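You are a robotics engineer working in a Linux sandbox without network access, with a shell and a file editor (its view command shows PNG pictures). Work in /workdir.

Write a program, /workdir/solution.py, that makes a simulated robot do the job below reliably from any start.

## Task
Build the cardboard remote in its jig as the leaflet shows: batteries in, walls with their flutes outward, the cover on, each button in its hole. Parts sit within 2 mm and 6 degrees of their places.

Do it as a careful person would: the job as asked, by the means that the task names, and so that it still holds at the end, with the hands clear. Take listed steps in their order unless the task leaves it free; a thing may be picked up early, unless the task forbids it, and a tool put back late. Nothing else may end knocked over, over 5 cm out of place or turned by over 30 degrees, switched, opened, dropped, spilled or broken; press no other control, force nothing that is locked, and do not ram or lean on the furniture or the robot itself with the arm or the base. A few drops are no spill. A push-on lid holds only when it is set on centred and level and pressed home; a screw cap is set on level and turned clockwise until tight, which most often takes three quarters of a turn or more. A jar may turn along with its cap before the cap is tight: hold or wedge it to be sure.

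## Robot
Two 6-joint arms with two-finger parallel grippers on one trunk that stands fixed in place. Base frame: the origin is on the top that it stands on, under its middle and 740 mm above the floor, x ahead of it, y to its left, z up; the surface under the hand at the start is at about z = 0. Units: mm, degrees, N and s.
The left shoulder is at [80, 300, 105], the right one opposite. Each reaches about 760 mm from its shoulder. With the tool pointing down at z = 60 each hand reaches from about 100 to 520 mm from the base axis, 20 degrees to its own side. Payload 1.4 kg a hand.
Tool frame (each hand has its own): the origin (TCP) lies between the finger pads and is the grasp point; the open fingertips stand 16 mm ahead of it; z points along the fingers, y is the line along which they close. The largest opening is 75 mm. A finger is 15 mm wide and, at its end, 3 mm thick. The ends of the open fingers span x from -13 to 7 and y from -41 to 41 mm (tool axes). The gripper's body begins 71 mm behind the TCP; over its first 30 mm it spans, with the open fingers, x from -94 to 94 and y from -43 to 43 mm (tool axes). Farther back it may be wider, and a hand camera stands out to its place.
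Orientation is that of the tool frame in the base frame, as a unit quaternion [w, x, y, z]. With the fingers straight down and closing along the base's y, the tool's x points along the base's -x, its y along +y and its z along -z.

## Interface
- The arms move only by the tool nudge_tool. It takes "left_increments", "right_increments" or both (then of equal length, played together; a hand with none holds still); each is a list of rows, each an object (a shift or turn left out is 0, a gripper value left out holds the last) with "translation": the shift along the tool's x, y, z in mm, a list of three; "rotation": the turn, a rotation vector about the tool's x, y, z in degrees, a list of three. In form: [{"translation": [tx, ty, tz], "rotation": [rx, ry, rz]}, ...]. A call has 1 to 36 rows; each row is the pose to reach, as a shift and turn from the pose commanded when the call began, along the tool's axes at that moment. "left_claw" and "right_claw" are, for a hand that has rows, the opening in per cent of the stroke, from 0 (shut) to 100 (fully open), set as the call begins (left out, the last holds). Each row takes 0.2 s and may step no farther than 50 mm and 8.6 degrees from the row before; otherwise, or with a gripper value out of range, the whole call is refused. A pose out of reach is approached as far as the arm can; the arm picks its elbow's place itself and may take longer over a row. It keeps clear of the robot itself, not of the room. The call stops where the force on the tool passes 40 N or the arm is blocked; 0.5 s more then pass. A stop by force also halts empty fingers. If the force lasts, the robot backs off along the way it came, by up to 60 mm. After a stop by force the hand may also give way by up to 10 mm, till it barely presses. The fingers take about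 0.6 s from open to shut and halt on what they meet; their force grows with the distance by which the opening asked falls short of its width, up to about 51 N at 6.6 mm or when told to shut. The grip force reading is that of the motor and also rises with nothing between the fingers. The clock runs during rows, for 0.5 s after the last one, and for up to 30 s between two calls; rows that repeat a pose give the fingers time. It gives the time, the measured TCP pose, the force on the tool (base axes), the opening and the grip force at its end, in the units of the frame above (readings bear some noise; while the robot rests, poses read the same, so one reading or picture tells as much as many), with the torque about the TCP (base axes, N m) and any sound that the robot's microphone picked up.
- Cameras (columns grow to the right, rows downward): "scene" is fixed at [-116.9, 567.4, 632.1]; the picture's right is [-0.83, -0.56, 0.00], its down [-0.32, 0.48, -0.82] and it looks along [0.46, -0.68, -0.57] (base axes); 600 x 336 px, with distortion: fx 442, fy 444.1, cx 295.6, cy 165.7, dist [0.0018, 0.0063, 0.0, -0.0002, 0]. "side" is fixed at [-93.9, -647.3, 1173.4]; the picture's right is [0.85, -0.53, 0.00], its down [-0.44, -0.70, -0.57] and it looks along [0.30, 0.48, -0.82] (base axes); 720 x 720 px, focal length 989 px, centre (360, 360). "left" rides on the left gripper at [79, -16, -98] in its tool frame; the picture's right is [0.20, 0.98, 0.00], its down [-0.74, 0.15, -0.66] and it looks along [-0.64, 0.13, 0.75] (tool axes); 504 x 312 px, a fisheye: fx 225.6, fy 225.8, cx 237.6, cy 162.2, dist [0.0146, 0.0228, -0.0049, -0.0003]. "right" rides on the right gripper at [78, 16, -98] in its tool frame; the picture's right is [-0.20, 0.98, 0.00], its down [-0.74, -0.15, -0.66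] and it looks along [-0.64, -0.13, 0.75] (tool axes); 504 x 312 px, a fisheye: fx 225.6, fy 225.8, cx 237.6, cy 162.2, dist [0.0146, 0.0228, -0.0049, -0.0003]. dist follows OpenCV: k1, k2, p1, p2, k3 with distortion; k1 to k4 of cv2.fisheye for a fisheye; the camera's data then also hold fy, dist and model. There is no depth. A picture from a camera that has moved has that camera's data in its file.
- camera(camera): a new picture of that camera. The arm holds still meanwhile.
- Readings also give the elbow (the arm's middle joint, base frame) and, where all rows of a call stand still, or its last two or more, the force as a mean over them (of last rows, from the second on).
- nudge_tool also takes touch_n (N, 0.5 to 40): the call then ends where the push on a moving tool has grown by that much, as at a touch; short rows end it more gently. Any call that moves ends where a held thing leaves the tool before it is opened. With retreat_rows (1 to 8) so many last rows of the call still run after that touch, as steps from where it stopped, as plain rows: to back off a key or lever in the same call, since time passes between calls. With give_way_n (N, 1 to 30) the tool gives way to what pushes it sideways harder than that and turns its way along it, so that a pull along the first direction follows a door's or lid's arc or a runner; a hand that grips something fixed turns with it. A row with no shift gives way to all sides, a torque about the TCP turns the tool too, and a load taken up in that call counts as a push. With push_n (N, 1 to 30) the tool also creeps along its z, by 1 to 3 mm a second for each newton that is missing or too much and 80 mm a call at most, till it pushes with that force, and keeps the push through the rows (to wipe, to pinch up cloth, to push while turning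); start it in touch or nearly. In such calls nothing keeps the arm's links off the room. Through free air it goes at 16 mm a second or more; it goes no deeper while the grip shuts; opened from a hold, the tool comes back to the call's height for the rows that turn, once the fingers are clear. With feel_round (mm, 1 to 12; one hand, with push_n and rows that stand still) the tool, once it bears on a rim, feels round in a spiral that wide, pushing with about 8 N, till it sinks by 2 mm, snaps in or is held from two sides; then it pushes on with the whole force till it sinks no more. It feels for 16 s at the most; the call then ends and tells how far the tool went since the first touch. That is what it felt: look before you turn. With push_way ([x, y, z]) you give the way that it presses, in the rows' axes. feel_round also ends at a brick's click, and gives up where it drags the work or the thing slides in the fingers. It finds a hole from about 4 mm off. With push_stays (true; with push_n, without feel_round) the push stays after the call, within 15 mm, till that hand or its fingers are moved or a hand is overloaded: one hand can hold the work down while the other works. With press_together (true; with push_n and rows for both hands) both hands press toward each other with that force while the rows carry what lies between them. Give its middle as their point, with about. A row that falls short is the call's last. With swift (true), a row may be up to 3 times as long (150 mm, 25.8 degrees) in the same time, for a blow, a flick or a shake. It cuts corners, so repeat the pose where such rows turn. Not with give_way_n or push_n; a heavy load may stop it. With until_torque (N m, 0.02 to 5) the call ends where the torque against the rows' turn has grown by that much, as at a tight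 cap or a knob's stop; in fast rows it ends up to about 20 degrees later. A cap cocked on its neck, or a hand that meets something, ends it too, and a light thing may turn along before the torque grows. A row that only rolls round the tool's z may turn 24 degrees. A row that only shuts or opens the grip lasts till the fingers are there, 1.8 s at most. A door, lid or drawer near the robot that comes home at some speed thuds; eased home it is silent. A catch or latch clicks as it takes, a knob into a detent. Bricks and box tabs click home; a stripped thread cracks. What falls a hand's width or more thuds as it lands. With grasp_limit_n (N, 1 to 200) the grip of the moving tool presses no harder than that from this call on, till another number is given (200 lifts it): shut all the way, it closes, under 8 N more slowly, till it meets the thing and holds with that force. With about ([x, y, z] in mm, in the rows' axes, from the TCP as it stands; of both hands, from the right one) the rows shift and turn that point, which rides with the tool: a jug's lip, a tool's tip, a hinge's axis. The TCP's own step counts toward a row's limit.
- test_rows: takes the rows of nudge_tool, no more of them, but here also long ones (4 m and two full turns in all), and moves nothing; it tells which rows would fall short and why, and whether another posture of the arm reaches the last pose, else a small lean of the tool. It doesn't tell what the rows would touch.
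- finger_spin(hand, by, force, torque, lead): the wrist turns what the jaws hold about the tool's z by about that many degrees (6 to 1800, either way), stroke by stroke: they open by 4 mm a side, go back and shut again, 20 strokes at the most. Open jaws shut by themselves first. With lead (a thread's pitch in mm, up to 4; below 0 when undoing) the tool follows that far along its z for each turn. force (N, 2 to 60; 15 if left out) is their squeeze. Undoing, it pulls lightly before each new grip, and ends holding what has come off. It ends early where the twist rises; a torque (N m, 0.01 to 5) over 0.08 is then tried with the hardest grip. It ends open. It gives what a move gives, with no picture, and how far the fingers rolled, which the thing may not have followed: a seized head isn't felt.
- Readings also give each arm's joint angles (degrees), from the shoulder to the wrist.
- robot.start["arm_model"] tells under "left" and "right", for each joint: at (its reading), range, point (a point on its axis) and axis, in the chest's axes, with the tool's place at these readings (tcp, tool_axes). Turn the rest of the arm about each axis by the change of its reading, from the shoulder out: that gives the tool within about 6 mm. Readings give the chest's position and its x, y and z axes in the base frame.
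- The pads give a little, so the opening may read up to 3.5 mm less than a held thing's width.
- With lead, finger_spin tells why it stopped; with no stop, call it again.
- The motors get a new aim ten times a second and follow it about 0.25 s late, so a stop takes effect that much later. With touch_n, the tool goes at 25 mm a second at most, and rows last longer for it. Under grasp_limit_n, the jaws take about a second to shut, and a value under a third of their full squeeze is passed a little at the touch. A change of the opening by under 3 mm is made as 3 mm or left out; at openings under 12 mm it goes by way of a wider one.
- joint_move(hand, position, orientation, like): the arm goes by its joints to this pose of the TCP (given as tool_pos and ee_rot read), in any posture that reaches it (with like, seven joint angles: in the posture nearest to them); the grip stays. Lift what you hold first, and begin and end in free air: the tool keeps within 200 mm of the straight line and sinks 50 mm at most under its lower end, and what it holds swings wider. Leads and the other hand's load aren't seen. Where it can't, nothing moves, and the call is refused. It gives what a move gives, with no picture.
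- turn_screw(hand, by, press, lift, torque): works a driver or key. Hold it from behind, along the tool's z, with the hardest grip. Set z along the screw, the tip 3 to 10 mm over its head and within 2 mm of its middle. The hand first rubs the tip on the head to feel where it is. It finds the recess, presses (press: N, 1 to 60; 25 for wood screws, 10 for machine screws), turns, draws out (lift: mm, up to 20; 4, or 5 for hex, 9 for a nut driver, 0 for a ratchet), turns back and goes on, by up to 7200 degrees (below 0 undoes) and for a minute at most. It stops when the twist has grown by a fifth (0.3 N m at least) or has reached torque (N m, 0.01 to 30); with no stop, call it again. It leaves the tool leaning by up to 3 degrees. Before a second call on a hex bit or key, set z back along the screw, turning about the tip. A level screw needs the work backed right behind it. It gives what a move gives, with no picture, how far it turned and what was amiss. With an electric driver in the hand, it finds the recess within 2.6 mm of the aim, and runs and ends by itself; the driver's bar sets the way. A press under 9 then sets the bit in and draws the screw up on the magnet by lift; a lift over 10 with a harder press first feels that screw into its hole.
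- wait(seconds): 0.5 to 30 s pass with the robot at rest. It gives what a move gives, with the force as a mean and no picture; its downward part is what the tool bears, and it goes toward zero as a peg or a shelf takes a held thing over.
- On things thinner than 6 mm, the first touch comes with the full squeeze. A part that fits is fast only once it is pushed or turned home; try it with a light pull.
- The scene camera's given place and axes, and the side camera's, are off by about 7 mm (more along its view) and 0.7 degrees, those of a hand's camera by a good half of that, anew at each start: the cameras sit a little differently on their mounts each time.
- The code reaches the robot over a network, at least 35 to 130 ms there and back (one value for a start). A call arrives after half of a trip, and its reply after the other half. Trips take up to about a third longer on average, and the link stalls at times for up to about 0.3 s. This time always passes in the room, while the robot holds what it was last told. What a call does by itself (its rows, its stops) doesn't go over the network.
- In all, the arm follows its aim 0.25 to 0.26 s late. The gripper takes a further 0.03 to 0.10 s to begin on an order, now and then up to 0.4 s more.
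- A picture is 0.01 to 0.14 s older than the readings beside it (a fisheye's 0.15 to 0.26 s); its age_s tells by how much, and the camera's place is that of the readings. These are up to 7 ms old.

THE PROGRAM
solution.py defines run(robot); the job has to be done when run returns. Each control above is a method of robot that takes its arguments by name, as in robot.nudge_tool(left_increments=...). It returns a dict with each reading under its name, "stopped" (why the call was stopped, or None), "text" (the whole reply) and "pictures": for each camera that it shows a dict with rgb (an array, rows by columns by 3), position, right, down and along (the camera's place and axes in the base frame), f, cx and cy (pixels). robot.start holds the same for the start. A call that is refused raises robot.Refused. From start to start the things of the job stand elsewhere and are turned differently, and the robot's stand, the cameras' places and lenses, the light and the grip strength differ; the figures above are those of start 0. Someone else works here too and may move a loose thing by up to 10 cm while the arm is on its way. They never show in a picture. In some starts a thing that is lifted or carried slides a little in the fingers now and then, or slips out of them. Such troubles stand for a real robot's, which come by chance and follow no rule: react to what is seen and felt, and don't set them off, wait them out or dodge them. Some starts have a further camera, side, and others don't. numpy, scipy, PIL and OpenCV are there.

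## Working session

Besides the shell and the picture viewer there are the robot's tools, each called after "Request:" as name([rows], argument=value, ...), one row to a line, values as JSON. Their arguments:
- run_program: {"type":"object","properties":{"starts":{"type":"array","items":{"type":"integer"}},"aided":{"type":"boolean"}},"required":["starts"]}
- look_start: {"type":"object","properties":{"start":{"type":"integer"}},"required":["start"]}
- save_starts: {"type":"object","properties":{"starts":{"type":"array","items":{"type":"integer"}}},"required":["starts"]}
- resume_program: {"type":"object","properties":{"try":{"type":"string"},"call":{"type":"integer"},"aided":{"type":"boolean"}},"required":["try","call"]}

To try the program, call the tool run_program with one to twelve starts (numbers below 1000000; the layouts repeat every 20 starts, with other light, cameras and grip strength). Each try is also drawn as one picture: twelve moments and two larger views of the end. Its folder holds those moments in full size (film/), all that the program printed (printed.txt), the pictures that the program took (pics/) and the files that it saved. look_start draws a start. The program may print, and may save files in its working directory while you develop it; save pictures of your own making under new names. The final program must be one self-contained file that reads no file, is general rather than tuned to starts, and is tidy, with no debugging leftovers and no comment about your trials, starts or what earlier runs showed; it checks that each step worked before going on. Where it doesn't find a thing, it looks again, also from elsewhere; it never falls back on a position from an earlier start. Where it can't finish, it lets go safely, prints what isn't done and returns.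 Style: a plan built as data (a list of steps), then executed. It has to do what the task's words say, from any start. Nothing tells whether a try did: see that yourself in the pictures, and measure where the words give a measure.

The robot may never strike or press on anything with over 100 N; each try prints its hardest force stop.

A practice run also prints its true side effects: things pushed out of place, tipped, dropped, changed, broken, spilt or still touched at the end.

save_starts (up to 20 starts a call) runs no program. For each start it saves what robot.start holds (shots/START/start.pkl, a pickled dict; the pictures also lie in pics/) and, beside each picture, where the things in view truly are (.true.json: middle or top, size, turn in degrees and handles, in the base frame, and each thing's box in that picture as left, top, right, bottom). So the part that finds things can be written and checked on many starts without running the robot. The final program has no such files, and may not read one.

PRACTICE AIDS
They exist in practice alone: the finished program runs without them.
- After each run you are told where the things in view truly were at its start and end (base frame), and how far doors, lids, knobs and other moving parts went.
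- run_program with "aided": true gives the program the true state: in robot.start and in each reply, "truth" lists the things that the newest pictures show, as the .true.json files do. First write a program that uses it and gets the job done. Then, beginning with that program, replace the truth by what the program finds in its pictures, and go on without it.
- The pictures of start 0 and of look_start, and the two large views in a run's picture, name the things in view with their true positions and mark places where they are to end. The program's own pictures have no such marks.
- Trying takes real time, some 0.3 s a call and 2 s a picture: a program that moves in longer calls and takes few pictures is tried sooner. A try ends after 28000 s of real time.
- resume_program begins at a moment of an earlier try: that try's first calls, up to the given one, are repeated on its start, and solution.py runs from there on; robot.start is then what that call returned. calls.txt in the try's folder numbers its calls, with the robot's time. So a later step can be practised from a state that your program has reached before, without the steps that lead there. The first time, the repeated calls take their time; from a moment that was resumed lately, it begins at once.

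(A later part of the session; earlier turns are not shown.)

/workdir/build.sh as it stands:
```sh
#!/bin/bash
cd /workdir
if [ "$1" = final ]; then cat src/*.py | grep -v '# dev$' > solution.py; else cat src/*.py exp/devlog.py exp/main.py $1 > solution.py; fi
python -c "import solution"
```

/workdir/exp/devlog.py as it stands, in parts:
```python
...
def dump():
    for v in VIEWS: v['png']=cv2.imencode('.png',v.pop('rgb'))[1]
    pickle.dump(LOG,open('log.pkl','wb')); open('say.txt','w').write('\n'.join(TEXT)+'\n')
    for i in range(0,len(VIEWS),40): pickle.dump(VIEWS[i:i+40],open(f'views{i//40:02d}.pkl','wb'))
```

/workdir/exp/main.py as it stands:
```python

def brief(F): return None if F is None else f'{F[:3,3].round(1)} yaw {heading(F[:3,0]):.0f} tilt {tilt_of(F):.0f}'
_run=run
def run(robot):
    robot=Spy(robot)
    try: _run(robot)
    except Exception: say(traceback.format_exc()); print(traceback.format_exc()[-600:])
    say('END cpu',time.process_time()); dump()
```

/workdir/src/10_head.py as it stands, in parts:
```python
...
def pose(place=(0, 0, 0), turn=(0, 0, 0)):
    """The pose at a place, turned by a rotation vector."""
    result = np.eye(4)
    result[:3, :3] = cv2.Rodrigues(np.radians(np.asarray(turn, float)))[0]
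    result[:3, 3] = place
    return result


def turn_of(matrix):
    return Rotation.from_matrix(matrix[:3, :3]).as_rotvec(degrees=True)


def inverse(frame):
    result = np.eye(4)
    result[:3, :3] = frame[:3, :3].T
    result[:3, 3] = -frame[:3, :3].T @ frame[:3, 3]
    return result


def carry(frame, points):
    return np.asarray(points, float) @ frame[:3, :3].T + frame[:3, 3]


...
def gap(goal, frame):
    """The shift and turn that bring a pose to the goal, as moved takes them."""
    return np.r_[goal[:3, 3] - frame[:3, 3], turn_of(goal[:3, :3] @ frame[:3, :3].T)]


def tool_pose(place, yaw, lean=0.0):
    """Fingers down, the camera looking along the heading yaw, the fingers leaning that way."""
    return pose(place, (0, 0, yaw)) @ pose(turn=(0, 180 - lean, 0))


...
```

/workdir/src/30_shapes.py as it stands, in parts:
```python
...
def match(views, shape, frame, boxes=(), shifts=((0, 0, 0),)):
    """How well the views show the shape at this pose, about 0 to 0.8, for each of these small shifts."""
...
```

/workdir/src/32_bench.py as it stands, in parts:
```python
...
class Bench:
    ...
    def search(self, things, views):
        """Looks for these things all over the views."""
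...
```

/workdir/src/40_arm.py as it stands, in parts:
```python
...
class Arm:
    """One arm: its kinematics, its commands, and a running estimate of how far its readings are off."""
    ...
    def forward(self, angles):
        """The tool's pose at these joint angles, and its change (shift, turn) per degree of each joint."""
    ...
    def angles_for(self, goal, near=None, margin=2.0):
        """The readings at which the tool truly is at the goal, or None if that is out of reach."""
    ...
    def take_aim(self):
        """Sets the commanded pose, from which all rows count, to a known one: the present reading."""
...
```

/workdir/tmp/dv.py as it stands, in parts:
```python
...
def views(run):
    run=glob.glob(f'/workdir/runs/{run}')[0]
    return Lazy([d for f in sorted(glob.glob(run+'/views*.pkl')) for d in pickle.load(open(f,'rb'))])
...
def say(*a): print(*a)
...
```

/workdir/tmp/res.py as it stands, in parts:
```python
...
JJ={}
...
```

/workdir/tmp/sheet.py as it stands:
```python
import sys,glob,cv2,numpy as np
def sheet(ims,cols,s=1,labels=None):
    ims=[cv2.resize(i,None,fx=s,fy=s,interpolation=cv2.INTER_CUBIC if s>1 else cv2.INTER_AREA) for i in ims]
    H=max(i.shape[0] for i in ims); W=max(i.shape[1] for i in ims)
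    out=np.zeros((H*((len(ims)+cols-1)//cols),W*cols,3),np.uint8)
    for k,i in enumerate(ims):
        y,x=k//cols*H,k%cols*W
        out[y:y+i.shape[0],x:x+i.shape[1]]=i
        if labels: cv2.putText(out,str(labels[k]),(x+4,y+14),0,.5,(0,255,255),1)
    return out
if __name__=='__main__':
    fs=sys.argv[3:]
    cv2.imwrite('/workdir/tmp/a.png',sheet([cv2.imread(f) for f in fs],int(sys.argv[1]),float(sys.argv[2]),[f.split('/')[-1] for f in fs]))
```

```bash
cd /workdir/tmp && cat dv.py && cat > slip.py <<'E'
import sys,glob,pickle,re,numpy as np
from res import JJ
np.set_printoptions(precision=1,suppress=True,linewidth=200)
for R in sorted(glob.glob(f'/workdir/runs/{sys.argv[1]}*')):
    J=JJ[int(R.split('start')[1])%20]; S=open(R+'/say.txt').read().split('\n'); L=pickle.load(open(R+'/log.pkl','rb'))
    V=[v for f in sorted(glob.glob(R+'/views*.pkl')) for v in pickle.load(open(f,'rb'))]
    def rel(l):
        v=V[int(re.match(r'\[\d+ v(\d+)',l).group(1))]; T=L[v['call']-1][2].get('truth') or []
        if not T: return None
        c=[((np.array(t['centre'])-J-v['tool'][:3,3])@v['tool'][:3,:3],t) for t in T if re.search('wall|button|battery|cover',t['name'])]
        return min(c,key=lambda x:np.linalg.norm(x[0]-(0,0,17)))
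    n=0; name=''
    for l in S:
        if '====' in l: name=l.split('====')[1][:22]
        if ' shut ' in l: a=rel(l)
        if ' brought ' in l:
            b=rel(l); n+=1
            if a is None or b is None: continue
            if np.abs(a[0]-b[0]).max()>float(sys.argv[2]) or (b[1]['tilt']>2 and 'relay' not in name and 'batt' not in name): print(R[-8:],name,a[1]['name'],b[0]-a[0],b[1]['tilt'],re.sub(' +',' ',l.split('inhand')[1])[:50])
    print(R[-12:],n)
E
python slip.py 012 1.3; python slip.py 011 1.3
```

```text
import sys,glob,pickle,os
sys.path.insert(0,'/workdir/tmp')
from sheet import sheet
for f in sorted(glob.glob('/workdir/src/*.py')): exec(compile(open(f).read(),f,'exec'),globals())
np.set_printoptions(precision=2,suppress=True,linewidth=200)
PIC=dict(f=225.6,fy=225.8,cx=237.6,cy=162.2,dist=[0.0146,0.0228,-0.0049,-0.0003])
def mkview(d):
    v=View(dict(PIC,rgb=cv2.imdecode(d['png'],1)),d['frame'])
    for k in d:
        if k!='png': setattr(v,k,d[k])
    v.clear=clear_of_hand(v,v.tool,v.width); return v
class Lazy:
    def __init__(s,D): s.D=D; s.c={}
    def __len__(s): return len(s.D)
    def __getitem__(s,i):
        if i not in s.c:
            if len(s.c)>60: s.c.clear()
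            s.c[i]=mkview(s.D[i])
        return s.c[i]
def views(run):
    run=glob.glob(f'/workdir/runs/{run}')[0]
    return Lazy([d for f in sorted(glob.glob(run+'/views*.pkl')) for d in pickle.load(open(f,'rb'))])
def oldviews(f):
    sys.path.insert(0,'/workdir/exp'); out=[]
    for c in pickle.load(open(f,'rb')):
        T=np.eye(4); T[:3,:3]=c.R; T[:3,3]=c.p; v=View(dict(PIC,rgb=c.rgb),T); v.hand=c.hand; v.tool=T@inverse(MOUNTS[c.hand]); v.width=c.read[c.hand+'_gripper_width']; v.clear=clear_of_hand(v,v.tool,v.width); out.append(v)
    return out
def plane(v,o,eu,ev,u0,u1,v0,v1,res,tick=10,gain=1.3):
    us=np.arange(u0,u1,res*np.sign(u1-u0)); vs=np.arange(v0,v1,res*np.sign(v1-v0)); U,V=np.meshgrid(us,vs)
    uv=v.project(np.array(o)+U[...,None]*np.array(eu)+V[...,None]*np.array(ev)).astype(np.float32)
    im=cv2.convertScaleAbs(cv2.remap(v.rgb,uv[...,0],uv[...,1],cv2.INTER_CUBIC)[...,::-1].clip(0),alpha=gain)
    tu=[t for t in range(-1000,1000,tick) if min(u0,u1)<t<max(u0,u1)]; tv=[t for t in range(-1000,1000,tick) if min(v0,v1)<t<max(v0,v1)]
    for u in tu:
        a=int(round(abs(u-u0)/res)); cv2.putText(im,str(u),(a-10,10),0,.35,(0,255,255))
        for w in tv: cv2.circle(im,(a,int(round(abs(w-v0)/res))),1,(255,255,0),-1)
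    for w in tv: cv2.putText(im,str(w),(0,int(abs(w-v0)/res)+4),0,.35,(0,255,255))
    return im
def top(v,z,x0,x1,y0,y1,res,**k): return plane(v,(0,0,z),(0,1,0),(1,0,0),y1,y0,x1,x0,res,**k)
def crop(v,P,size=(100,100),s=4,gain=1.3,marks=()):
    c=np.round(v.project(P)); im=cv2.getRectSubPix(v.rgb,(size[0]+1,size[1]+1),tuple(c))
    im=cv2.convertScaleAbs(cv2.resize(im,None,fx=s,fy=s,interpolation=cv2.INTER_CUBIC)[...,::-1].clip(0),alpha=gain)
    for pts,col in marks:
        for p in pts: cv2.circle(im,tuple(np.round((p-c+np.array(size)/2+.5)*s-.5).astype(int)),0,col,-1)
    return im
def show(ims,cols=1,s=1,labels=None): cv2.imwrite('/workdir/tmp/a.png',sheet(ims,cols,s,labels))
def truth(run,call=None):
    """kit-frame truth of all things as last seen up to that call"""
    L=pickle.load(open(glob.glob(f'/workdir/runs/{run}')[0]+'/log.pkl','rb')); J=None; T=[]
    for n,k,r in L[:call]:
        for t in r.get('truth') or []:
            if J is None and 'cover' in t['name']: J=np.r_[np.array(t['centre'][:2])-(65,-235),0]
            if not any(u['name']==t['name'] and np.abs(np.array(u['centre'])-t['centre']).max()<3 for u in T): T.append(t)
    return [dict(t,p=np.array(t['centre'])-J) for t in T]
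PCOL=dict(mat=(60,90,20),card=(90,150,200),red=(0,0,255),orange=(0,140,255),yellow=(0,255,255),green=(0,255,0),blue=(255,60,0),grey=(230,230,230),bright=(255,0,255),dim=(255,0,255),hole=(255,255,0))
def classim(v): return np.tensordot(paint_maps(v)[:8],np.array([PCOL[p] for p in PAINTS[:8]]),(0,0)).astype(np.uint8)
def over(v,shape,F,size=(70,70),s=4,boxes=(),gain=1.4,at=None):
    o=Outline(v,shape,F,boxes)
    return crop(v,F[:3,3] if at is None else at,size,s,gain,[(o.pixels[o.paints==k],(0,255,255) if k!=4 else (255,0,0)) for k in set(o.paints)])
def say(*a): print(*a)
def brief(F): return None if F is None else f'{F[:3,3].round(1)} yaw {heading(F[:3,0]):.0f} tilt {tilt_of(F):.0f}'
012_start102 16
start103  far long wall left 32 long wall [-1.6  2.1  0.3] 1  [ 0.18 -0.01 0.97 0.06 1.04 -0.14] 0.72 3.4 [ 0.0
start103  arrow button right 33 arrow button [ 0.3 -0.6  0.2] 3  [-0.91 -0.11 0.63 0.07 -2.7 -0.04] 0.72 28.9 [ 0.
012_start103 16
start107  yellow button right 4 square button [-0.7  0.9  2.8] 1  [ 0.29 0.03 1.75 -0.01 -6.68 0.09] 0.61 12.5 [ 0.
012_start107 24
start108  near long wall left 7 long wall [-0.1  0.4  3. ] 1  [-0.07 -0.03 0.91 0.04 1.11 -0.34] 0.59 3.6 [ 0.0
start108  red round button righ round button [ 0.7  0.2 -1.7] 0  [ 0.55 -0.01 -0.93 0.02 -2.4 -0.01] 0.73 13.0 [ 0
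012_start108 17
012_start109 9
start110  short wall by the pad short wall [ 0.5 -1.1  2.3] 1  [ 0.34 0.04 -1.78 -0.02 -0.62 0.07] 0.49 3.8 [ 0.
012_start110 17
start114  relay right 54 from [ square button [1.2 0.4 1.6] 90  [ 0.15 -0.01 0.86 0.01 1.29 0.02] 0.44 12.2 [ 0.0
012_start114 18
start118  far bar button left 1 bar button [ 0.1 -0.3  1.9] 1  [ 1.06 -0.12 0. -0.05 -5.48 0. ] 0.65 25.2 [ 0.02
012_start118 18
start100  short wall by the pad short wall [-1.9 -0.8 -1.8] 1  [ 1.75 -0.01 1.26 0.03 7.8 0.01] 0.53 3.5 [ 0.05 
start100  blue button right 11  square button [ 0.3  0.1 -0.4] 3  [ 0.04 0.02 -1.36 -0.01 -8.27 0.04] 0.56 12.5 [ 0
011_start100 16
011_start102 2
011_start109 2
011_start114 2
```

```bash
cd /workdir && grep -n -i -B1 -A6 "test_rows\|reach" runs/003_start2/printed.txt | cut -c1-700 | head -30; ls runs/003_start2 runs/012_start107 | head -40
```

```text
23-taken dict_keys(['stopped', 'text', 'taken', 'truth', 'pictures'])
24:left hand would fall short: row 1 (row 1: joint 4 at its end (1 is at the shoulder); short by 120.0 mm and 0.0 degrees; no clear posture reaches the last pose from here; it does with the tool turned by [0.0, -30.0, 0.0] degrees about the base axes) dict_keys(['stopped', 'text', 'left hand would fall short', 'truth', 'pictures'])
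25:every row is in reach dict_keys(['stopped', 'text', 'every row is in reach', 'truth', 'pictures'])
26-left cmd [380. 280.  70.] err [-0.1  1.4  0.7] [-0.5  0.6  0. ] F [3.7, 1.4, 0.4] [2.7, 21.7, 0.0, 91.2, 67.7, 89.6, 2.7] None 2.5
27-left cmd [300. 320.  70.] err [ 0.3 -2.3  0.6] [-0.3  1.   0.3] F [4.1, -0.7, 1.2] [-3.8, 5.1, 0.0, 111.9, 64.0, 89.7, -3.4] None 4.2
28-left cmd [300. 310.  70.] err [0.4 0.7 0.6] [-0.3  0.6  0.9] F [2.9, 1.4, 0.3] [7.6, -4.2, 0.0, 121.1, 63.8, 89.6, -81.5] None 7.6
29-left cmd [300. 215.  60.] err [-3.1  1.6  0.8] [-0.3  1.  -0. ] F [-2.3, 2.2, -0.9] [27.8, 2.0, 0.0, 117.3, 61.5, 89.3, -62.2] None 9.2
30-left cmd [310. 215.  60.] err [-1.9 -1.2  1.5] [-0.5  0.5 -0.6] F [-3.1, 0.6, -1.4] [16.2, 9.2, 0.0, 109.3, 61.8, 89.4, 15.6] None 12.6
31-left cmd [394. 130.  55.] err [-0.2  0.8  2.8] [-0.8  0.1 -0.1] F [-7.3, 2.8, -2.4] [23.8, 32.6, 0.0, 77.8, 69.4, 89.3, 23.7] None 14.4
runs/003_start2:
calls.txt
film
film.png
log.pkl
pics
printed.txt
solution.py

runs/012_start107:
calls.txt
film
film.png
log.pkl
pics
printed.txt
say.txt
solution.py
views00.pkl
views01.pkl
views02.pkl
views03.pkl
views04.pkl
views05.pkl
views06.pkl
views07.pkl
views08.pkl
views09.pkl
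```

```bash
cd /workdir && f(){ sed 's/  */ /g' | grep -v "follow\|inhand0" | cut -c1-140; }; grep -B7 -A1 "pushed" runs/012_start108/say.txt | f | head -60; echo; grep -h "lower -3" runs/012_*/say.txt | python -c "
import sys,re,numpy as np
z=[float(re.findall(r'\[([^\]]*)\]',l)[-1].split()[2]) for l in sys.stdin]; print(np.round(sorted(z),1))"
```

```text
[95 v35 t191] lower -3.0 [0. 0.] [0. 0.] [ 0.28 0.28 -0.3 -0.06 -0.33 -0.05]
[98 v35 t197] ==== near long wall left 7 from [ -4.7 234.9 24. ] yaw -90 tilt 0 to [-24.4 0.1 22.7] yaw -90 tilt 0 lean 0 yaw -90
[102 v37 t208] at [ 0.14 -0.34 -0.17 0.02 0.08 0.01]
[104 v38 t211] shut 3.6 4.0 [ 0.11 -0.34 -0.11 -0. 0.09 0.02]
[107 v39 t220] brought [ 1.16 0.78 -0.69 0.44 -0.42 0.04] inhand [-0.07 -0.03 0.91 0.04 1.11 -0.34] 0.59 3.6 [ 0.02 -0.09 0.19 -0.13 0.06 -0
[109 v40 t225] lower 2.5 [0. 0.] [0. 0.] [-0.04 -0.31 3.04 0.04 -0.26 -0.02]
[114 v42 t232] pushed 15
[117 v43 t241] pushed 40
[117 v43 t241] lower -3.0 [0. 0.] [0. 0.] [ 0.1 -0.61 2.24 0.04 -0.61 0.1 ]
[123 v45 t250] pushed 15
[126 v46 t258] pushed 40
[126 v46 t258] lower -3.0 [0. 0.] [ 0.04 -0.24] [ 0.01 -0.41 1.51 0.03 -0.62 -0.08]
[132 v48 t268] pushed 15
[135 v49 t276] pushed 40
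[135 v49 t276] lower -3.0 [0. 0.] [ 0.05 -0.41] [ 0.31 -0.07 1. -0.04 -0.62 -0.03]
--
[166 v60 t341] ==== short wall by the batteries left 3 from [-85. 309.7 23.8] yaw 180 tilt 0 to [ -0.1 100.4 22.7] yaw -180 tilt 0 lean 0 ya
[170 v62 t353] at [ 0.77 -0.01 0.33 0.02 -0.13 -0.19]
[172 v63 t356] shut 3.6 4.000000000000005 [ 0.72 -0.07 0.35 0.03 -0.15 -0.12]
[175 v64 t364] brought [-0.17 0.23 -0.16 0.46 -0.15 -0.11] inhand [-0.45 -0.02 1.28 0.03 -0.35 0.01] 0.39 3.6 [ 0.06 -0.08 0.23 -0.05 0.04 -
[177 v65 t369] lower 12.5 [0. 0.] [0. 0.] [ 0.29 0.66 11.98 -0.05 -0.16 0.1 ]
[179 v66 t374] lower 2.5 [0. 0.] [0. 0.] [ 0.28 -0.26 3.45 -0.15 -0.24 -0.04]
[184 v68 t382] pushed 15
[187 v69 t390] pushed 40
[187 v69 t390] lower -3.0 [0. 0.] [0. 0.] [ 1.01 -0.64 1.23 0.03 -0.55 0.08]

[-1.  -0.6 -0.6 -0.4 -0.4 -0.4 -0.3 -0.3 -0.3 -0.3 -0.3 -0.3 -0.3 -0.2
 -0.2 -0.2 -0.2 -0.2 -0.2 -0.2 -0.1 -0.1 -0.1 -0.1 -0.1 -0.1 -0.1 -0.1
 -0.1 -0.1 -0.  -0.   0.1  0.1  0.1  0.1  0.1  0.1  0.2  0.2  0.3  0.3
  0.3  0.3  0.3  0.3  0.3  0.3  0.4  0.4  0.4  0.4  0.4  0.5  1.   1.2
  1.5  2.2]
```

View /workdir/start0/pics/000_side.png

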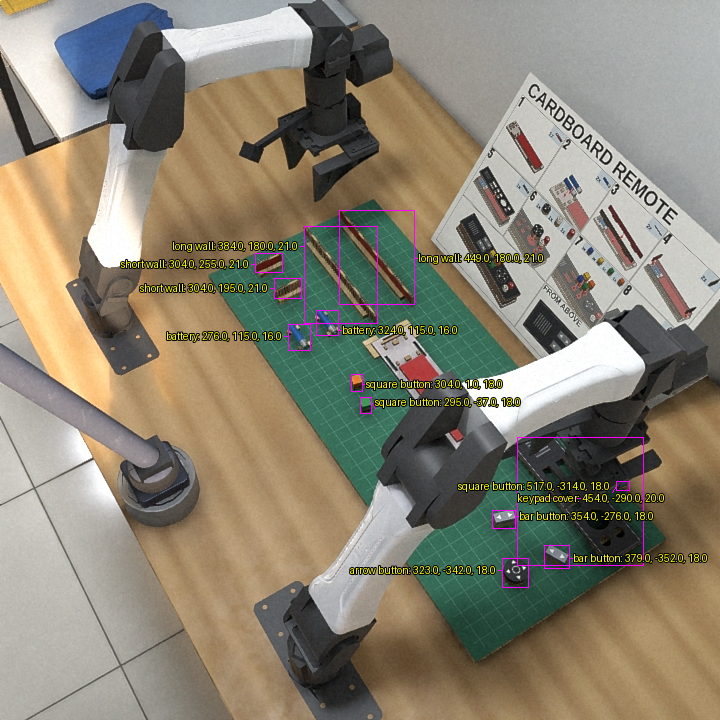

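```bash
cd /workdir && cat tmp/plan.py; grep -B3 -A8 "REPLY" runs/012_start114/say.txt | sed 's/  */ /g' | cut -c1-170 | head -24; python - <<'E'
import pickle,glob
s=pickle.load(open(sorted(glob.glob('shots/*/start.pkl'))[0],'rb')); print(s['arm_model']['left'])
E
```

```text
from dv import *
import json,time
class R: Refused=Exception
for k in map(int,sys.argv[1:]):
    T={}
    for f in glob.glob(f'/workdir/shots/{k}/pics/*.true.json'):
        d=json.load(open(f)); d=d if isinstance(d,list) else d.get('things',d)
        for t in d: T[(t['name'],tuple(t['centre']))]=t
    J=np.r_[np.array([t for t in T.values() if 'cover' in t['name']][0]['centre'][:2])-(65,-235),0]
    r=R(); r.start=pickle.load(open(f'/workdir/shots/{k}/start.pkl','rb')); S=BATTERIES+WALLS+[LID]+BUTTONS; job=Job(r,[s.shape for s in S])
    for a in job.arms: a.base=pose(-J)
    F={BASE:[pose((0,0,14.5))],COVER:[pose((65,-235,22.2))],LONG_WALL:[pose((60,235,24),(0,0,90)),pose((-5,235,24),(0,0,-90))],SHORT_WALL:[pose((-85,250,24)),pose((-85,310,24),(0,0,180))],BATTERY:[pose((x,170,16),(0,0,-90)) for x in(-65,-113)]}
    K={}
    for t in T.values():
        if 'button' in t['name']:
            p=np.array(t['centre'])-J; f=pose(p,(0,0,t['yaw']))
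            if t['tilt']>5:
                if t['tilt']>60: f=pose(p)
                f=moved(f,turn=t['tilt']*np.cross(UP,(*unit(beyond_mat(p)),0)))
            K.setdefault(t['name'].split()[0],[]).append(f)
    for th in job.bench.things:
        l=F.get(th.shape) or K.get(th.shape.kind); th.frame=l.pop() if l else None
    job.bench.note_stands(); job.bench.leaflet=(-212,230); out=[]; t0=time.time()
    for s in S:
        for n in range(4):
            known=[t for t in job.bench.things if t.shape is s.shape and not t.seated and t.frame is not None]
            if not known: out.append('?'); break
            P=Planner(job.arms,job.bench); d=P.best(known,job.goals(s),0,HANDLING[s.shape.kind].release); t=d or P.relay(known[0])
            if not t: out.append(f'\n   FAIL {s.name} {brief(known[0].frame)}\n'); break
            put=t.goal@inverse(t.thing.frame)@t.take
            if d: out.append(f'{s.shape.kind[:2]}:{t.arm.hand[0]}{lean_of(t.take):.0f}'); t.thing.frame=t.goal; t.thing.seated=True; break
            out.append(f'\n   relay {s.name} {t.arm.hand} {brief(t.thing.frame)} lean {lean_of(t.take):.0f} yaw {heading(-t.take[:3,0]):.0f} -> {brief(t.goal)} lean {lean_of(put):.0f}\n')
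            g=t.goal; tl=tilt_of(g); g=moved(g,turn=(round(tl/90)*90-tl)*unit(np.cross(UP,g[:3,2]))); g[2,3]=8+s.shape.depth(g); t.thing.frame=g
    print(k,J[:2],round(time.time()-t0),' '.join(out))
[128 v46 t266] lean far long wall -0.5 0.58 999999988876542000000000000000000000 [-25. 29. 186.]
[130 v47 t269] lean near long wall -1.5 0.59 999988877654200000000000000000000000 [ 22. -67. 178.]
[130 v47 t269] ==== short wall by the pad left 61 from [-85.1 250.1 23.9] yaw 1 tilt 0 to [ -0.1 -100.2 22.7] yaw 0 tilt 0 lean -20 yaw -179
[134 v48 t284] REPLY nudge_tool None ["left hand out of reach, approached as far as the arm can: row 8 (row 8: the arm would meet the robot's body; short by 4.0 mm and 1.
[135 v49 t284] at [ 0.75 -1.21 2.38 -0.17 -0.26 -0.4 ]
[136 v49 t285] REPLY nudge_tool None ["left hand out of reach, approached as far as the arm can: row 2 (row 2: the arm would meet the robot's body; short by 5.0 mm and 1.
[137 v50 t285] at [ 1.12 -0.89 2.24 -0.28 -0.42 0.26]
[138 v50 t286] REPLY nudge_tool None ["left hand out of reach, approached as far as the arm can: row 2 (row 2: the arm would meet the robot's body; short by 5.0 mm and 1.
[139 v51 t286] at [ 0.88 -1.19 2.34 -0.19 -0.37 -0.19]
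[141 v52 t289] shut 3.7 4.000000000000005 [ 0.59 -0.65 2.47 -0.38 -0.38 -0.04]
[141 v52 t289] inhand0 [-0.18 -0.05 0. 0. -0. -0.11] 0.21
[145 v53 t300] brought [-0.64 -1.26 1.48 -0.2 -0.09 -0.26] inhand [-0.54 -0.02 0.84 0.05 -0.82 0.03] 0.57 3.7 [ 0.04 -0.01 0.02 0.09 -0.02 -0.02]
[147 v54 t305] lower 12.5 [0. 0.] [0. 0.] [-0.34 0.79 15.06 -0.14 -0.09 0.04]
[150 v55 t311] lower 12.5 [0. 0.] [-0.14 0.32] [-0.61 0.09 15.02 -0.15 0.08 -0.11]
[153 v56 t317] lower 12.5 [0. 0.] [-0.38 0.35] [ 0.06 -0.02 13.39 -0.1 0. -0.15]
[155 v57 t323] lower 2.5 [0. 0.] [-0.38 0.35] [ 0.05 0.46 2. -0.01 0.05 -0.13]
{'at': [0.49, 24.77, 0.0, 75.15, 80.64, 89.58, 0.53], 'range': [[-148.0, 173.0], [-88.0, 118.0], [0.0, 0.0], [2.0, 175.0], [-88.0, 88.0], [2.0, 178.0], [-118.0, 118.0]], 'point': [[60.0, 300.0, -40.9], [80.0, 299.8, 0.0], [80.0, 299.8, 0.0], [190.6, 298.9, 239.7], [442.3, 296.7, 256.6], [481.1, 296.4, 182.3], [441.2, 296.5, 147.3]], 'axis': [[0.0, 0.0, -1.0], [0.0085, 1.0, 0.0], [0.0, 0.0, 0.0], [0.0085, 1.0, 0.0], [0.0085, 1.0, 0.0], [0.9999, -0.0085, -0.0097], [0.0097, 0.0073, 0.9999]], 'slides': [False, False, False, False, False, False, False], 'tcp': [395.9, 295.5, 16.8], 'tool_axes': [[-1.0, -0.0007, 0.0098], [-0.0007, 1.0, -0.0073], [-0.0097, -0.0073, -0.9999]]}
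```

```bash
cd /workdir && cat > exp/e4.py <<'E'

def run(robot):
    rng=np.random.default_rng(1); out=[]
    for hand in ('left','right'):
        arm=Arm(robot,hand); arm.take_aim(); n=0
        while n<(420 if hand=='left' else 120):
            goal=tool_pose((rng.uniform(100,300),arm.side*rng.uniform(-100,440),rng.uniform(20,110)),rng.uniform(-180,180),rng.uniform(-35,45))
            q=arm.angles_for(goal)
            if q is None: continue
            n+=1; path=np.linspace(arm.sent,q,17)[1:]; back=inverse(arm.forward(arm.sent)[0])
            rows=[{"translation":s[:3,3].tolist(),"rotation":turn_of(s).tolist()} for s in (back@arm.forward(a)[0] for a in path)]
            try: r=robot.test_rows(**{hand+'_increments':rows}); out.append((hand,path,r['text']))
            except robot.Refused as e: out.append((hand,path,'REF '+str(e)))
    pickle.dump((robot.start['arm_model'],out),open('probe.pkl','wb'))
E
./build.sh exp/e4.py
```

```text
(no output)
```

Request:
run_program(starts=[0], aided=true)

```text
start 0: the program ran to its end; ended at 35 s after 542 calls; force stops 0; side effects: none; picture: runs/013_start0/film.png
truly, at the start (base frame, mm): long wall middle [449.0, 180.0, 21.0], turned 90.0 degrees; long wall middle [384.0, 180.0, 21.0], turned -90.0 degrees; short wall middle [304.0, 195.0, 21.0], turned 0.0 degrees; short wall middle [304.0, 255.0, 21.0], turned 180.0 degrees; battery middle [324.0, 115.0, 16.0], turned -135.0 degrees; battery middle [276.0, 115.0, 16.0], turned -135.0 degrees; keypad cover middle [454.0, -290.0, 20.0], turned -90.0 degrees; round button middle [329.0, -206.0, 18.0], turned -111.0 degrees; round button middle [301.0, -175.0, 18.0], turned 59.0 degrees; arrow button middle [323.0, -342.0,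 18.0], turned -109.0 degrees; square button middle [304.0, 1.0, 18.0], turned 77.0 degrees; square button middle [295.0, -37.0, 18.0], turned 163.0 degrees; square button middle [335.0, -149.0, 18.0], turned -6.0 degrees; square button middle [517.0, -314.0, 18.0], turned -96.0 degrees; bar button middle [354.0, -276.0, 18.0], turned -18.0 degrees; bar button middle [379.0, -352.0, 18.0], turned -65.0 degrees
truly, at the end (base frame, mm): long wall middle [449.0, 180.0, 21.0], turned 90.0 degrees; long wall middle [384.0, 180.0, 21.0], turned -90.0 degrees; short wall middle [304.0, 195.0, 21.0], turned 0.0 degrees; short wall middle [304.0, 255.0, 21.0], turned 180.0 degrees; battery middle [324.0, 115.0, 16.0], turned -135.0 degrees; battery middle [276.0, 115.0, 16.0], turned -135.0 degrees; keypad cover middle [454.0, -290.0, 20.0], turned -90.0 degrees; round button middle [329.0, -206.0, 18.0], turned -111.0 degrees; round button middle [301.0, -175.0, 18.0], turned 59.0 degrees; arrow button middle [323.0, -342.0, 18.0], turned -109.0 degrees; square button middle [304.0, 1.0, 18.0], turned 77.0 degrees; square button middle [295.0, -37.0, 18.0], turned 163.0 degrees; square button middle [335.0, -149.0, 18.0], turned -6.0 degrees; square button middle [517.0, -314.0, 18.0], turned -96.0 degrees; bar button middle [354.0, -276.0, 18.0], turned -18.0 degrees; bar button middle [379.0, -352.0, 18.0], turned -65.0 degrees
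```

```bash
cd /workdir/tmp && cat > t30.py <<'E'
from dv import *
import re,collections
M,D=pickle.load(open('/workdir/runs/013_start0/probe.pkl','rb'))
print(collections.Counter(re.sub(r'[-\d.]+','',t.split('(')[1].split(';')[0]) if '(' in t else t[:40] for h,p,t in D))
print([t for h,p,t in D if 'body' in t][:2])
class R: Refused=Exception
r=R(); r.start=pickle.load(open('/workdir/shots/0/start.pkl','rb')); A={h:Arm(r,h) for h in('left','right')}
rows=[]
for h,p,t in D:
    a=A[h]; bad=int(re.search(r'\(row (\d+)',t).group(1))-1 if 'body' in t else None
    if bad is None and 'every' not in t: continue
    for i,q in enumerate(p[:None if bad is None else bad+1]): rows.append((h,q,i==bad))
pickle.dump(rows,open('self.pkl','wb'))
for h,q,b in [x for x in rows if x[2]][:45]:
    T=A[h].forward(q)[0]; cam=carry(T,(79,0,-98)); w=carry(T,(-45,0,-165)); s=A[h].pivots[0]
    print(h[0],q.round(),'tool',T[:3,3].round(),'r',round(np.hypot(*(T[:2,3]-s[:2]))),'cam r',round(np.hypot(*(cam-s)[:2])),round(cam[2]),'wrist r',round(np.hypot(*(w-s)[:2])),round(w[2]))
E
python t30.py
```

```text
Counter({'every row is in reach': 436, "row : the arm would meet the robot's body": 97, 'row : joint  at its end ': 7})
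["left hand would fall short: row 14, 15, 16 (row 14: the arm would meet the robot's body; short by 4.0 mm and 2.0 degrees; no clear posture reaches the last pose from here)", "left hand would fall short: row 14, 15, 16 (row 14: the arm would meet the robot's body; short by 21.0 mm and 3.0 degrees; no clear posture reaches the last pose from here)"]
l [-62. -34. 129.  84.  92.  57.] tool [135. 375. 119.] r 106 cam r 115 214 wrist r 123 286
l [  2. -28. 142.  72.  96. -37.] tool [144. 339.  60.] r 93 cam r 86 169 wrist r 136 217
l [ 73. -35. 149.  62. 104. -97.] tool [178. 193.  51.] r 159 cam r 194 166 wrist r 122 200
l [ 77. -24. 142.  58.  85. -55.] tool [115. 164.  39.] r 147 cam r 135 129 wrist r 162 208
l [ 81.  -5. 130.  71. 101. -23.] tool [128. 182.  62.] r 136 cam r 105 181 wrist r 211 202
l [ 48. -32. 144.  65.  87. -39.] tool [147. 233.  51.] r 110 cam r 84 143 wrist r 134 219
l [  1. -29. 146.  71. 110. -68.] tool [156. 393.  66.] r 133 cam r 154 186 wrist r 129 204
l [ 20. -28. 142.  60.  86. -29.] tool [188. 263.  51.] r 133 cam r 76 137 wrist r 153 220
l [-83. -34. 141.  73.  71.  90.] tool [171. 410.  93.] r 157 cam r 186 212 wrist r 124 234
l [ 17. -30. 141.  74. 100. -59.] tool [171. 334.  73.] r 116 cam r 132 185 wrist r 133 226
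l [ 45. -36. 140.  75.  68. -87.] tool [127. 200.  72.] r 120 cam r 143 132 wrist r 117 241
l [-67. -13. 140.  62.  86.  25.] tool [133. 394.  34.] r 120 cam r 83 144 wrist r 181 189
l [ 85. -41. 142.  77. 112. -95.] tool [172. 199. 103.] r 151 cam r 180 224 wrist r 103 239
l [-31. -37. 139.  56.  84. -12.] tool [203. 376.  81.] r 162 cam r 58 143 wrist r 143 251
l [ 29. -34. 139.  56.  90.   0.] tool [198. 223.  76.] r 158 cam r 52 144 wrist r 148 247
l [-41. -41. 140.  58.  66. -34.] tool [207. 371.  95.] r 163 cam r 78 136 wrist r 129 258
l [-31. -35. 138.  79.  85.  59.] tool [165. 302.  89.] r 105 cam r 124 194 wrist r 120 249
l [ 26. -19. 138.  64.  92. -24.] tool [181. 268.  50.] r 125 cam r 78 153 wrist r 174 211
l [  6. -14. 135.  64.  90.   0.] tool [189. 287.  51.] r 130 cam r 61 156 wrist r 191 211
l [ 24. -43. 140.  52.  92.   3.] tool [224. 229. 101.] r 179 cam r 60 143 wrist r 131 265
l [-70. -28. 137.  84.  74.  42.] tool [150. 335. 102.] r 97 cam r 103 221 wrist r 131 241
l [  7. -42. 137.  66.  79. -30.] tool [192. 272.  98.] r 135 cam r 63 159 wrist r 118 268
l [  5. -32. 135.  82.  96. -51.] tool [150. 343. 102.] r 100 cam r 111 209 wrist r 126 260
l [-30. -39. 137.  78. 103.  57.] tool [145. 350.  89.] r 98 cam r 99 167 wrist r 110 260
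l [ -5. -37. 133.  81.  82. -50.] tool [157. 318. 106.] r 98 cam r 93 191 wrist r 117 275
l [ -6. -21. 143.  74.  70.  48.] tool [142. 221.  69.] r 114 cam r 122 192 wrist r 144 198
l [104. -25. 132.  83.  99. -30.] tool [ 87. 208. 105.] r 96 cam r 78 219 wrist r 149 256
l [-19. -25. 136.  74.  91. -15.] tool [145. 346.  75.] r 97 cam r 43 181 wrist r 154 235
l [-27. -33. 141.  76.  71.  64.] tool [183. 259.  91.] r 130 cam r 142 209 wrist r 122 231
l [ 89.  26. 101.  58. 106. -74.] tool [152. -35.  23.] r 348 cam r 350 139 wrist r 361 169
l [ 42. -41. 138.  62.  91.   2.] tool [168. 204.  95.] r 144 cam r 35 157 wrist r 125 265
l [ 10. -38. 130.  83.  99.  53.] tool [156. 273. 118.] r 100 cam r 97 201 wrist r 112 288
l [ 33. -49. 146.  57. 110.  28.] tool [197. 257.  77.] r 144 cam r 52 118 wrist r 104 240
l [ 43. -41. 150.  69. 111. -86.] tool [205. 302.  69.] r 145 cam r 168 188 wrist r 101 207
l [ 95.  10. 134.  65. 106. -27.] tool [115. 180.  22.] r 132 cam r 126 148 wrist r 224 137
l [ 95.   3. 129.  46. 106. -95.] tool [124.  28.  25.] r 279 cam r 302 141 wrist r 258 171
l [-42. -24. 144.  45.  83. -23.] tool [197. 419.  33.] r 182 cam r 95 104 wrist r 177 204
l [ -6. -29. 135.  83.  66. -83.] tool [164. 284.  88.] r 105 cam r 131 147 wrist r 132 254
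l [  4. -40. 136.  73.  92.   6.] tool [161. 293.  96.] r 101 cam r 13 177 wrist r 114 267
l [ -6. -11. 135.  70.  94. -13.] tool [165. 333.  56.] r 110 cam r 65 170 wrist r 189 205
l [-74. -39. 147.  70.  68.  78.] tool [187. 372.  81.] r 146 cam r 161 200 wrist r 109 218
l [ 32. -38. 140.  73. 101.  55.] tool [146. 243.  75.] r 104 cam r 101 154 wrist r 116 245
l [ -1. -43. 143.  72.  68.  91.] tool [183. 200. 103.] r 159 cam r 175 223 wrist r 102 239
l [ 82. -33. 138.  76.  94. -62.] tool [123. 205.  84.] r 114 cam r 132 187 wrist r 126 245
l [  8. -39. 137.  67.  79. -29.] tool [185. 271.  92.] r 128 cam r 59 160 wrist r 123 262
```

```bash
cd /workdir/tmp && cat > t31.py <<'E'
from dv import *
class R: Refused=Exception
r=R(); r.start=pickle.load(open('/workdir/shots/0/start.pkl','rb')); A={h:Arm(r,h) for h in('left','right')}
rows=pickle.load(open('self.pkl','rb'))
def seg(P,a,b):
    t=np.clip((P-a)@(b-a)/((b-a)@(b-a)),0,1); return np.linalg.norm(P-a-t[:,None]*(b-a),axis=1)
X=[];Y=[]
for h,q,b in rows:
    a=A[h]; T=a.forward(q)[0]; R0=pose(turn=a.axes[0]*(q[0]-a.rest[0]))[:3,:3]; sh=a.pivots[0]+R0@(a.pivots[1]-a.pivots[0])
    el=sh+R0@pose(turn=a.axes[1]*(q[1]-a.rest[1]))[:3,:3]@(a.pivots[2]-a.pivots[1])
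    P=carry(T,[(80,0,-98),(-80,0,-85),(-45,0,-130),(-45,50,-85),(-45,-50,-85),(0,40,0),(0,-40,0)])
    d=np.minimum(seg(P,sh,el),seg(P,sh*(1,1,0),sh)); pole=np.hypot(P[:,0],P[:,1])
    X.append(np.r_[d,pole.min(),q]); Y.append(b)
X=np.array(X);Y=np.array(Y)
print('min of ok',X[~Y].min(0)[:8]); 
for th in ([45,45,65,45,45,45,45,90],[55,55,75,55,55,55,55,100],[60,60,80,60,60,60,60,110],[65,65,85,65,65,65,65,110],[70]*7+[110]):
    pred=(X[:,:8]<th).any(1); print(th,'missed',(Y&~pred).sum(),'false',(~Y&pred).sum(),'of',Y.sum(),(~Y).sum())
pred=(X[:,:8]<[55,55,75,55,55,55,55,100]).any(1)
print(X[Y&~pred].round())
E
python t31.py
```

```text
min of ok [ 43.88 112.55 113.37  64.96  66.88  51.63  54.68  54.24]
[45, 45, 65, 45, 45, 45, 45, 90] missed 76 false 40 of 97 8295
[55, 55, 75, 55, 55, 55, 55, 100] missed 53 false 75 of 97 8295
[60, 60, 80, 60, 60, 60, 60, 110] missed 40 false 133 of 97 8295
[65, 65, 85, 65, 65, 65, 65, 110] missed 31 false 158 of 97 8295
[70, 70, 70, 70, 70, 70, 70, 110] missed 20 false 189 of 97 8295
[[ 191.  104.  120.  157.   64.  174.  116.  182.   73.  -35.  149.   62.  104.  -97.]
 [ 124.  172.  159.  190.  113.  165.   92.  130.   77.  -24.  142.   58.   85.  -55.]
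 [  94.  200.  187.  201.  152.  151.   91.  126.   81.   -5.  130.   71.  101.  -23.]
 [  83.  152.  140.  157.  103.  124.   64.  215.   48.  -32.  144.   65.   87.  -39.]
 [ 161.  111.  124.  155.   58.  156.   89.  335.    1.  -29.  146.   71.  110.  -68.]
 [  70.  178.  159.  174.  133.  140.   97.  268.   20.  -28.  142.   60.   86.  -29.]
 [ 202.  112.  140.   79.  165.  116.  173.  382.  -83.  -34.  141.   73.   71.   90.]
 [ 140.  130.  138.  160.   76.  140.   61.  296.   17.  -30.  141.   74.  100.  -59.]
 [ 132.  141.  141.  164.   83.  140.   63.  196.   45.  -36.  140.   75.   68.  -87.]
 [  75.  180.  163.  133.  178.   78.  131.  359.  -67.  -13.  140.   62.   86.   25.]
 [ 204.   95.  130.  150.   74.  164.  117.  178.   85.  -41.  142.   77.  112.  -95.]
 [  68.  198.  173.  188.  155.  164.  134.  383.  -41.  -41.  140.   58.   66.  -34.]
 [  73.  183.  167.  178.  138.  133.   87.  263.   26.  -19.  138.   64.   92.  -24.]
 [  70.  185.  168.  176.  144.  138.  104.  282.    7.  -42.  137.   66.   79.  -30.]
 [ 127.  122.  130.   67.  154.   66.  141.  234.   -6.  -21.  143.   74.   70.   48.]
 [ 158.  118.  135.   69.  159.   83.  153.  277.  -27.  -33.  141.   76.   71.   64.]
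 [ 103.  192.  185.  203.  143.  152.   80.  101.   95.   10.  134.   65.  106.  -27.]
 [  77.  213.  179.  203.  169.  181.  150.  399.  -42.  -24.  144.   45.   83.  -23.]
 [  58.  184.  171.  172.  147.  115.   81.  334.   -6.  -11.  135.   70.   94.  -13.]
 [ 176.  102.  121.   58.  152.  105.  165.  368.  -74.  -39.  147.   70.   68.   78.]
 [ 200.  105.  133.   74.  159.  120.  174.  233.   -1.  -43.  143.   72.   68.   91.]
 [ 142.  137.  146.  164.   85.  137.   57.  165.   82.  -33.  138.   76.   94.  -62.]
 [  66.  181.  166.  171.  142.  130.   99.  281.    8.  -39.  137.   67.   79.  -29.]
 [ 129.  108.  123.   57.  147.   76.  143.  238.  -12.  -23.  143.   81.   64.   46.]
 [  63.  219.  182.  196.  188.  184.  178.  251.   31.  -32.  144.   41.   87.   -5.]
 [  71.  138.  121.   91.  140.   77.  121.  289.  -20.  -49.  147.   69.  118.   60.]
 [  68.  183.  166.  171.  143.  131.  102.  361.  -53.  -46.  137.   69.   70.  -36.]
 [ 123.  154.  152.  169.   96.  130.   60.  289.    1.  -30.  136.   82.   64.  -85.]
 [ 187.  107.  126.   64.  158.   95.  161.  387.  -80.  -31.  147.   65.   91.  106.]
 [ 152.  120.  131.   66.  154.   61.  139.  334.  -35.  -36.  143.   72.   92.   81.]
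 [  58.  191.  146.  158.  177.  171.  186.  347.  -28.  -45.  156.   32.  101.   14.]
 [  75.  172.  157.  168.  127.  131.   89.  280.   10.  -36.  140.   66.   80.  -35.]
 [ 181.   97.  124.   60.  145.   86.  146.  322.  -24.  -38.  145.   73.   87.  103.]
 [  74.  142.  130.  143.   98.  114.   66.  294.   -9.  -46.  145.   69.   75.  -46.]
 [  68.  207.  179.  195.  165.  175.  148.  384.  -45.  -40.  140.   53.   77.  -24.]
 [ 163.  112.  128.  153.   61.  142.   66.  175.   66.  -35.  144.   72.   81.  -99.]
 [ 122.  132.  142.   82.  159.   55.  134.  312.  -52.  -29.  138.   80.   74.   44.]
 [ 121.  155.  152.   98.  177.   71.  151.  388.  -88.  -16.  140.   68.   75.   44.]
 [ 171.  105.  124.  151.   57.  153.   87.  255.   38.  -37.  145.   71.  102.  -82.]
 [ 181.  103.  128.   65.  155.  111.  167.  367. -105.  -40.  143.   76.   62.   74.]
 [  74.  140.  125.   88.  141.   73.  116.  272.   -1.  -44.  144.   78.  125.   76.]
 [  55.  170.  163.  163.  134.  100.   55.  206.   49.   -4.  134.   75.   96.  -13.]
 [  73.  218.  184.  204.  177.  180.  155.  384.  -23.  -23.  142.   46.   84.  -19.]
 [  72.  205.  188.  166.  193.   94.  129.  391.  -77.    2.  132.   67.   85.   13.]
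 [  70.  215.  186.  201.  175.  180.  157.  228.   33.  -36.  140.   51.   79.  -20.]
 [ 162.  115.  139.   72.  156.   76.  142.  366.  -97.  -33.  137.   84.   72.   64.]
 [ 144.  128.  139.  161.   75.  144.   67.  365.  -74.  -27.  141.   74.   76.   58.]
 [ 102.  164.  154.  110.  175.   70.  141.  150.   75.  -21.  141.   64.   94.  -40.]
 [  61.  217.  177.  191.  188.  181.  179.  119.   73.  -32.  146.   39.   91.    2.]
 [  96.  187.  175.  192.  136.  146.   82.  389.  -80.  -10.  135.   68.   81.   29.]
 [  65.  156.  149.  117.  152.   58.  105.  343.  -24.  -33.  139.   74.   90.  -26.]
 [ 147.  127.  137.   73.  160.   67.  144.  230.   49.  -29.  142.   73.  101.  -63.]
 [ 125.  147.  142.  169.   90.  144.   71.  168.   57.  -31.  142.   69.  112.   79.]]
```

```bash
cd /workdir/tmp && python - <<'E'
s=open('slip.py').read()
s=s.replace("if ' shut ' in l: a=rel(l)","if ' shut ' in l: a=rel(l); first=True\n        if ' brought ' in l: br=l; b0=rel(l)").replace("if ' brought ' in l:\n            b=rel(l); n+=1","if ' lower ' in l and first:\n            first=False; b=rel(l); n+=1").replace("l.split('inhand')","br.split('inhand')").replace("b[0]-a[0],b[1]['tilt']","b0 and b0[0]-a[0],b[0]-a[0],b[1]['tilt']")
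open('slip.py','w').write(s)
E
python slip.py 012 1.2; python slip.py 011_start100 1.2
```

```text
start102  short wall by the pad short wall [ 0.1 -0.6 -0.1] [ 0.4  0.3 -1.7] 1  [ 0.11 -0.04 1.07 0.06 2.08 -0.02] 0.49 3.8 [ 0.0
012_start102 16
012_start103 16
start107  yellow button right 4 square button [-0.7  0.9  2.8] [ 1.4 -1.4 -2.9] 0  [ 0.29 0.03 1.75 -0.01 -6.68 0.09] 0.61 12.5 [ 0.
012_start107 24
start108  near long wall left 7 long wall [-0.1  0.4  3. ] [0.2 0.7 2.7] 0  [-0.07 -0.03 0.91 0.04 1.11 -0.34] 0.59 3.6 [ 0.0
012_start108 16
012_start109 9
012_start110 16
012_start114 16
start118  far bar button left 1 bar button [ 0.1 -0.3  1.9] [-0.3 -0.2  2.2] 1  [ 1.06 -0.12 0. -0.05 -5.48 0. ] 0.65 25.2 [ 0.02
012_start118 16
start100  blue button right 11  square button [ 0.3  0.1 -0.4] [0.2 0.5 0.1] 3  [ 0.04 0.02 -1.36 -0.01 -8.27 0.04] 0.56 12.5 [ 0
011_start100 16
```

```bash
cd /workdir/tmp && cat > t32.py <<'E'
from dv import *
V=views('012_start107')
for i in (115,116,117,118,137,138,139,140,141,186,187,188,189,232,233,234,235):
    d=V.D[i]; print(i,d['hand'][0],d['angles'].round(),'read-aim',(d['angles']-d['aim']).round(2),'seen-model',gap(d['tool'],d['before']).round(1),d['on_grid'])
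import collections
for R in ('102','103','107','108','110','114','118'):
    V=views('012_start'+R); g=np.array([gap(d['tool'],d['before']) for d in V.D if d['shaken'] and d['on_grid']]); print(R,len(g),sum(not d['on_grid'] for d in V.D),np.percentile(np.abs(g[:,:3]),50,0),np.percentile(np.abs(g[:,:3]),95,0),np.abs(g[:,:3]).max(0))
L=pickle.load(open('/workdir/runs/012_start107/log.pkl','rb')); print(L[364][2].keys())
E
python t32.py; cat /workdir/runs/012_start107/pics/*301*.json | head -c 900; ls /workdir/runs/012_start107/pics | head -5
```

```text
115 r [ 36.  17. 108.  60.  96. -48.] read-aim [ 0.02  0.05  0.05 -0.18  0.   -0.09] seen-model [-0.2  0.   0.   0.  -0.   0. ] True
116 r [  64.   54.   40.   80.   97. -112.] read-aim [-0.1   0.45 -0.83  0.3  -0.05  0.07] seen-model [ 0.6 -1.9 -1.2 -0.4 -0.1 -0.1] True
117 r [  64.   53.   44.   77.   96. -112.] read-aim [-0.03 -0.21  0.44 -0.34 -0.15 -0.03] seen-model [-0.1 -0.5 -2.4 -0.2  0.1  0.2] True
118 r [  64.   53.   45.   76.   97. -112.] read-aim [ 0.17 -0.23 -0.    0.1   0.23  0.15] seen-model [ 1.1 -0.9 -1.1 -0.   0.   0.1] True
137 l [ 47.  57.  38.  54.  83. -13.] read-aim [ 0.07  0.24 -0.39  0.18 -0.05  0.09] seen-model [-0.6  1.6  0.8  0.3 -0.1 -0. ] True
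138 l [ 47.  55.  47.  46.  83. -14.] read-aim [ 0.08 -0.55  1.13 -0.68 -0.06 -0.04] seen-model [ 0.2  0.4 -3.5  0.2  0.1  0. ] True
139 l [ 46.  54.  47.  47.  82. -14.] read-aim [-0.14 -0.13  0.49 -0.32 -0.13 -0.17] seen-model [ 0.1  0.4 -0.3 -0.  -0.   0. ] True
140 l [ 47.  55.  47.  47.  82. -14.] read-aim [-0.    0.49  0.38 -0.23 -0.08 -0.18] seen-model [ 0.7  0.7 -0.6 -0.   0.  -0. ] True
141 l [ 46.  55.  46.  47.  82. -14.] read-aim [-0.08  0.56 -0.02  0.11 -0.12 -0.25] seen-model [ 0.1  0.2  0.  -0.1 -0.1  0.1] True
186 l [  51.   50.   55.   69.  101. -106.] read-aim [-0.02  0.08  0.49 -0.2   0.13 -0.17] seen-model [ 0.6 -0.9 -0.4 -0.1 -0.1 -0.1] True
187 l [  51.   50.   55.   69.  101. -106.] read-aim [-0.14  0.19  0.28 -0.37 -0.09 -0.34] seen-model [-0.3  0.1  0.1  0.2  0.   0.1] True
188 l [  51.   50.   55.   69.  100. -106.] read-aim [-0.17  0.2   0.56 -0.72 -0.08 -0.3 ] seen-model [ 0.6  0.4 -0.2  0.2  0.   0.1] True
189 l [  51.   50.   56.   68.  100. -106.] read-aim [-0.18  0.09  1.31 -1.19 -0.13 -0.29] seen-model [ 0.2  0.4 -0.2  0.2 -0.   0. ] True
232 l [  51.   50.   55.   70.  101. -106.] read-aim [ 0.12  0.16 -0.36  0.28  0.01  0.04] seen-model [ 0.2 -0.4  0.1  0.1  0.1 -0. ] True
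233 l [  51.   50.   56.   69.  101. -106.] read-aim [ 0.14  0.06  0.4  -0.53  0.08  0.03] seen-model [ 0.3  0.3 -0.3  0.2 -0.   0.1] True
234 l [  51.   50.   56.   69.  101. -106.] read-aim [ 0.08  0.28  0.07 -0.32  0.03 -0.16] seen-model [-0.4 -0.6 -0.1  0.  -0.   0. ] True
235 l [  51.   50.   55.   69.  101. -106.] read-aim [ 0.12  0.26 -0.2  -0.01  0.05  0.01] seen-model [-0.1 -0.2  0.1  0.   0.  -0. ] True
102 109 0 [0.15 0.36 0.19] [0.98 1.   1.39] [1.53 1.3  2.96]
103 111 0 [0.27 0.45 0.2 ] [1.13 2.14 2.08] [2.27 3.02 3.37]
107 306 0 [0.2  0.37 0.32] [1.06 1.11 1.28] [1.74 2.24 3.51]
108 128 0 [0.32 0.36 0.17] [1.28 1.37 1.31] [2.58 2.94 2.72]
110 111 0 [0.19 0.31 0.15] [0.97 1.27 1.81] [2.39 4.7  3.19]
114 118 0 [0.26 0.33 0.15] [1.13 1.41 2.64] [2.49 4.14 5.43]
118 133 0 [0.26 0.45 0.2 ] [1.06 1.65 2.73] [1.68 2.99 3.84]
dict_keys(['stopped', 'taken', 'truth'])
{"position": [247.9, -121.0, 134.9], "right": [-0.2392, 0.9696, 0.052], "down": [0.7358, 0.146, 0.6613], "along": [0.6336, 0.1965, -0.7483], "f": 225.6, "cx": 237.6, "cy": 162.2, "fy": 225.8, "dist": [0.0146, 0.0228, -0.0049, -0.0003], "model": "fisheye", "age_s": 0.233}000_left.json
000_left.png
000_right.json
000_right.png
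000_scene.json
```

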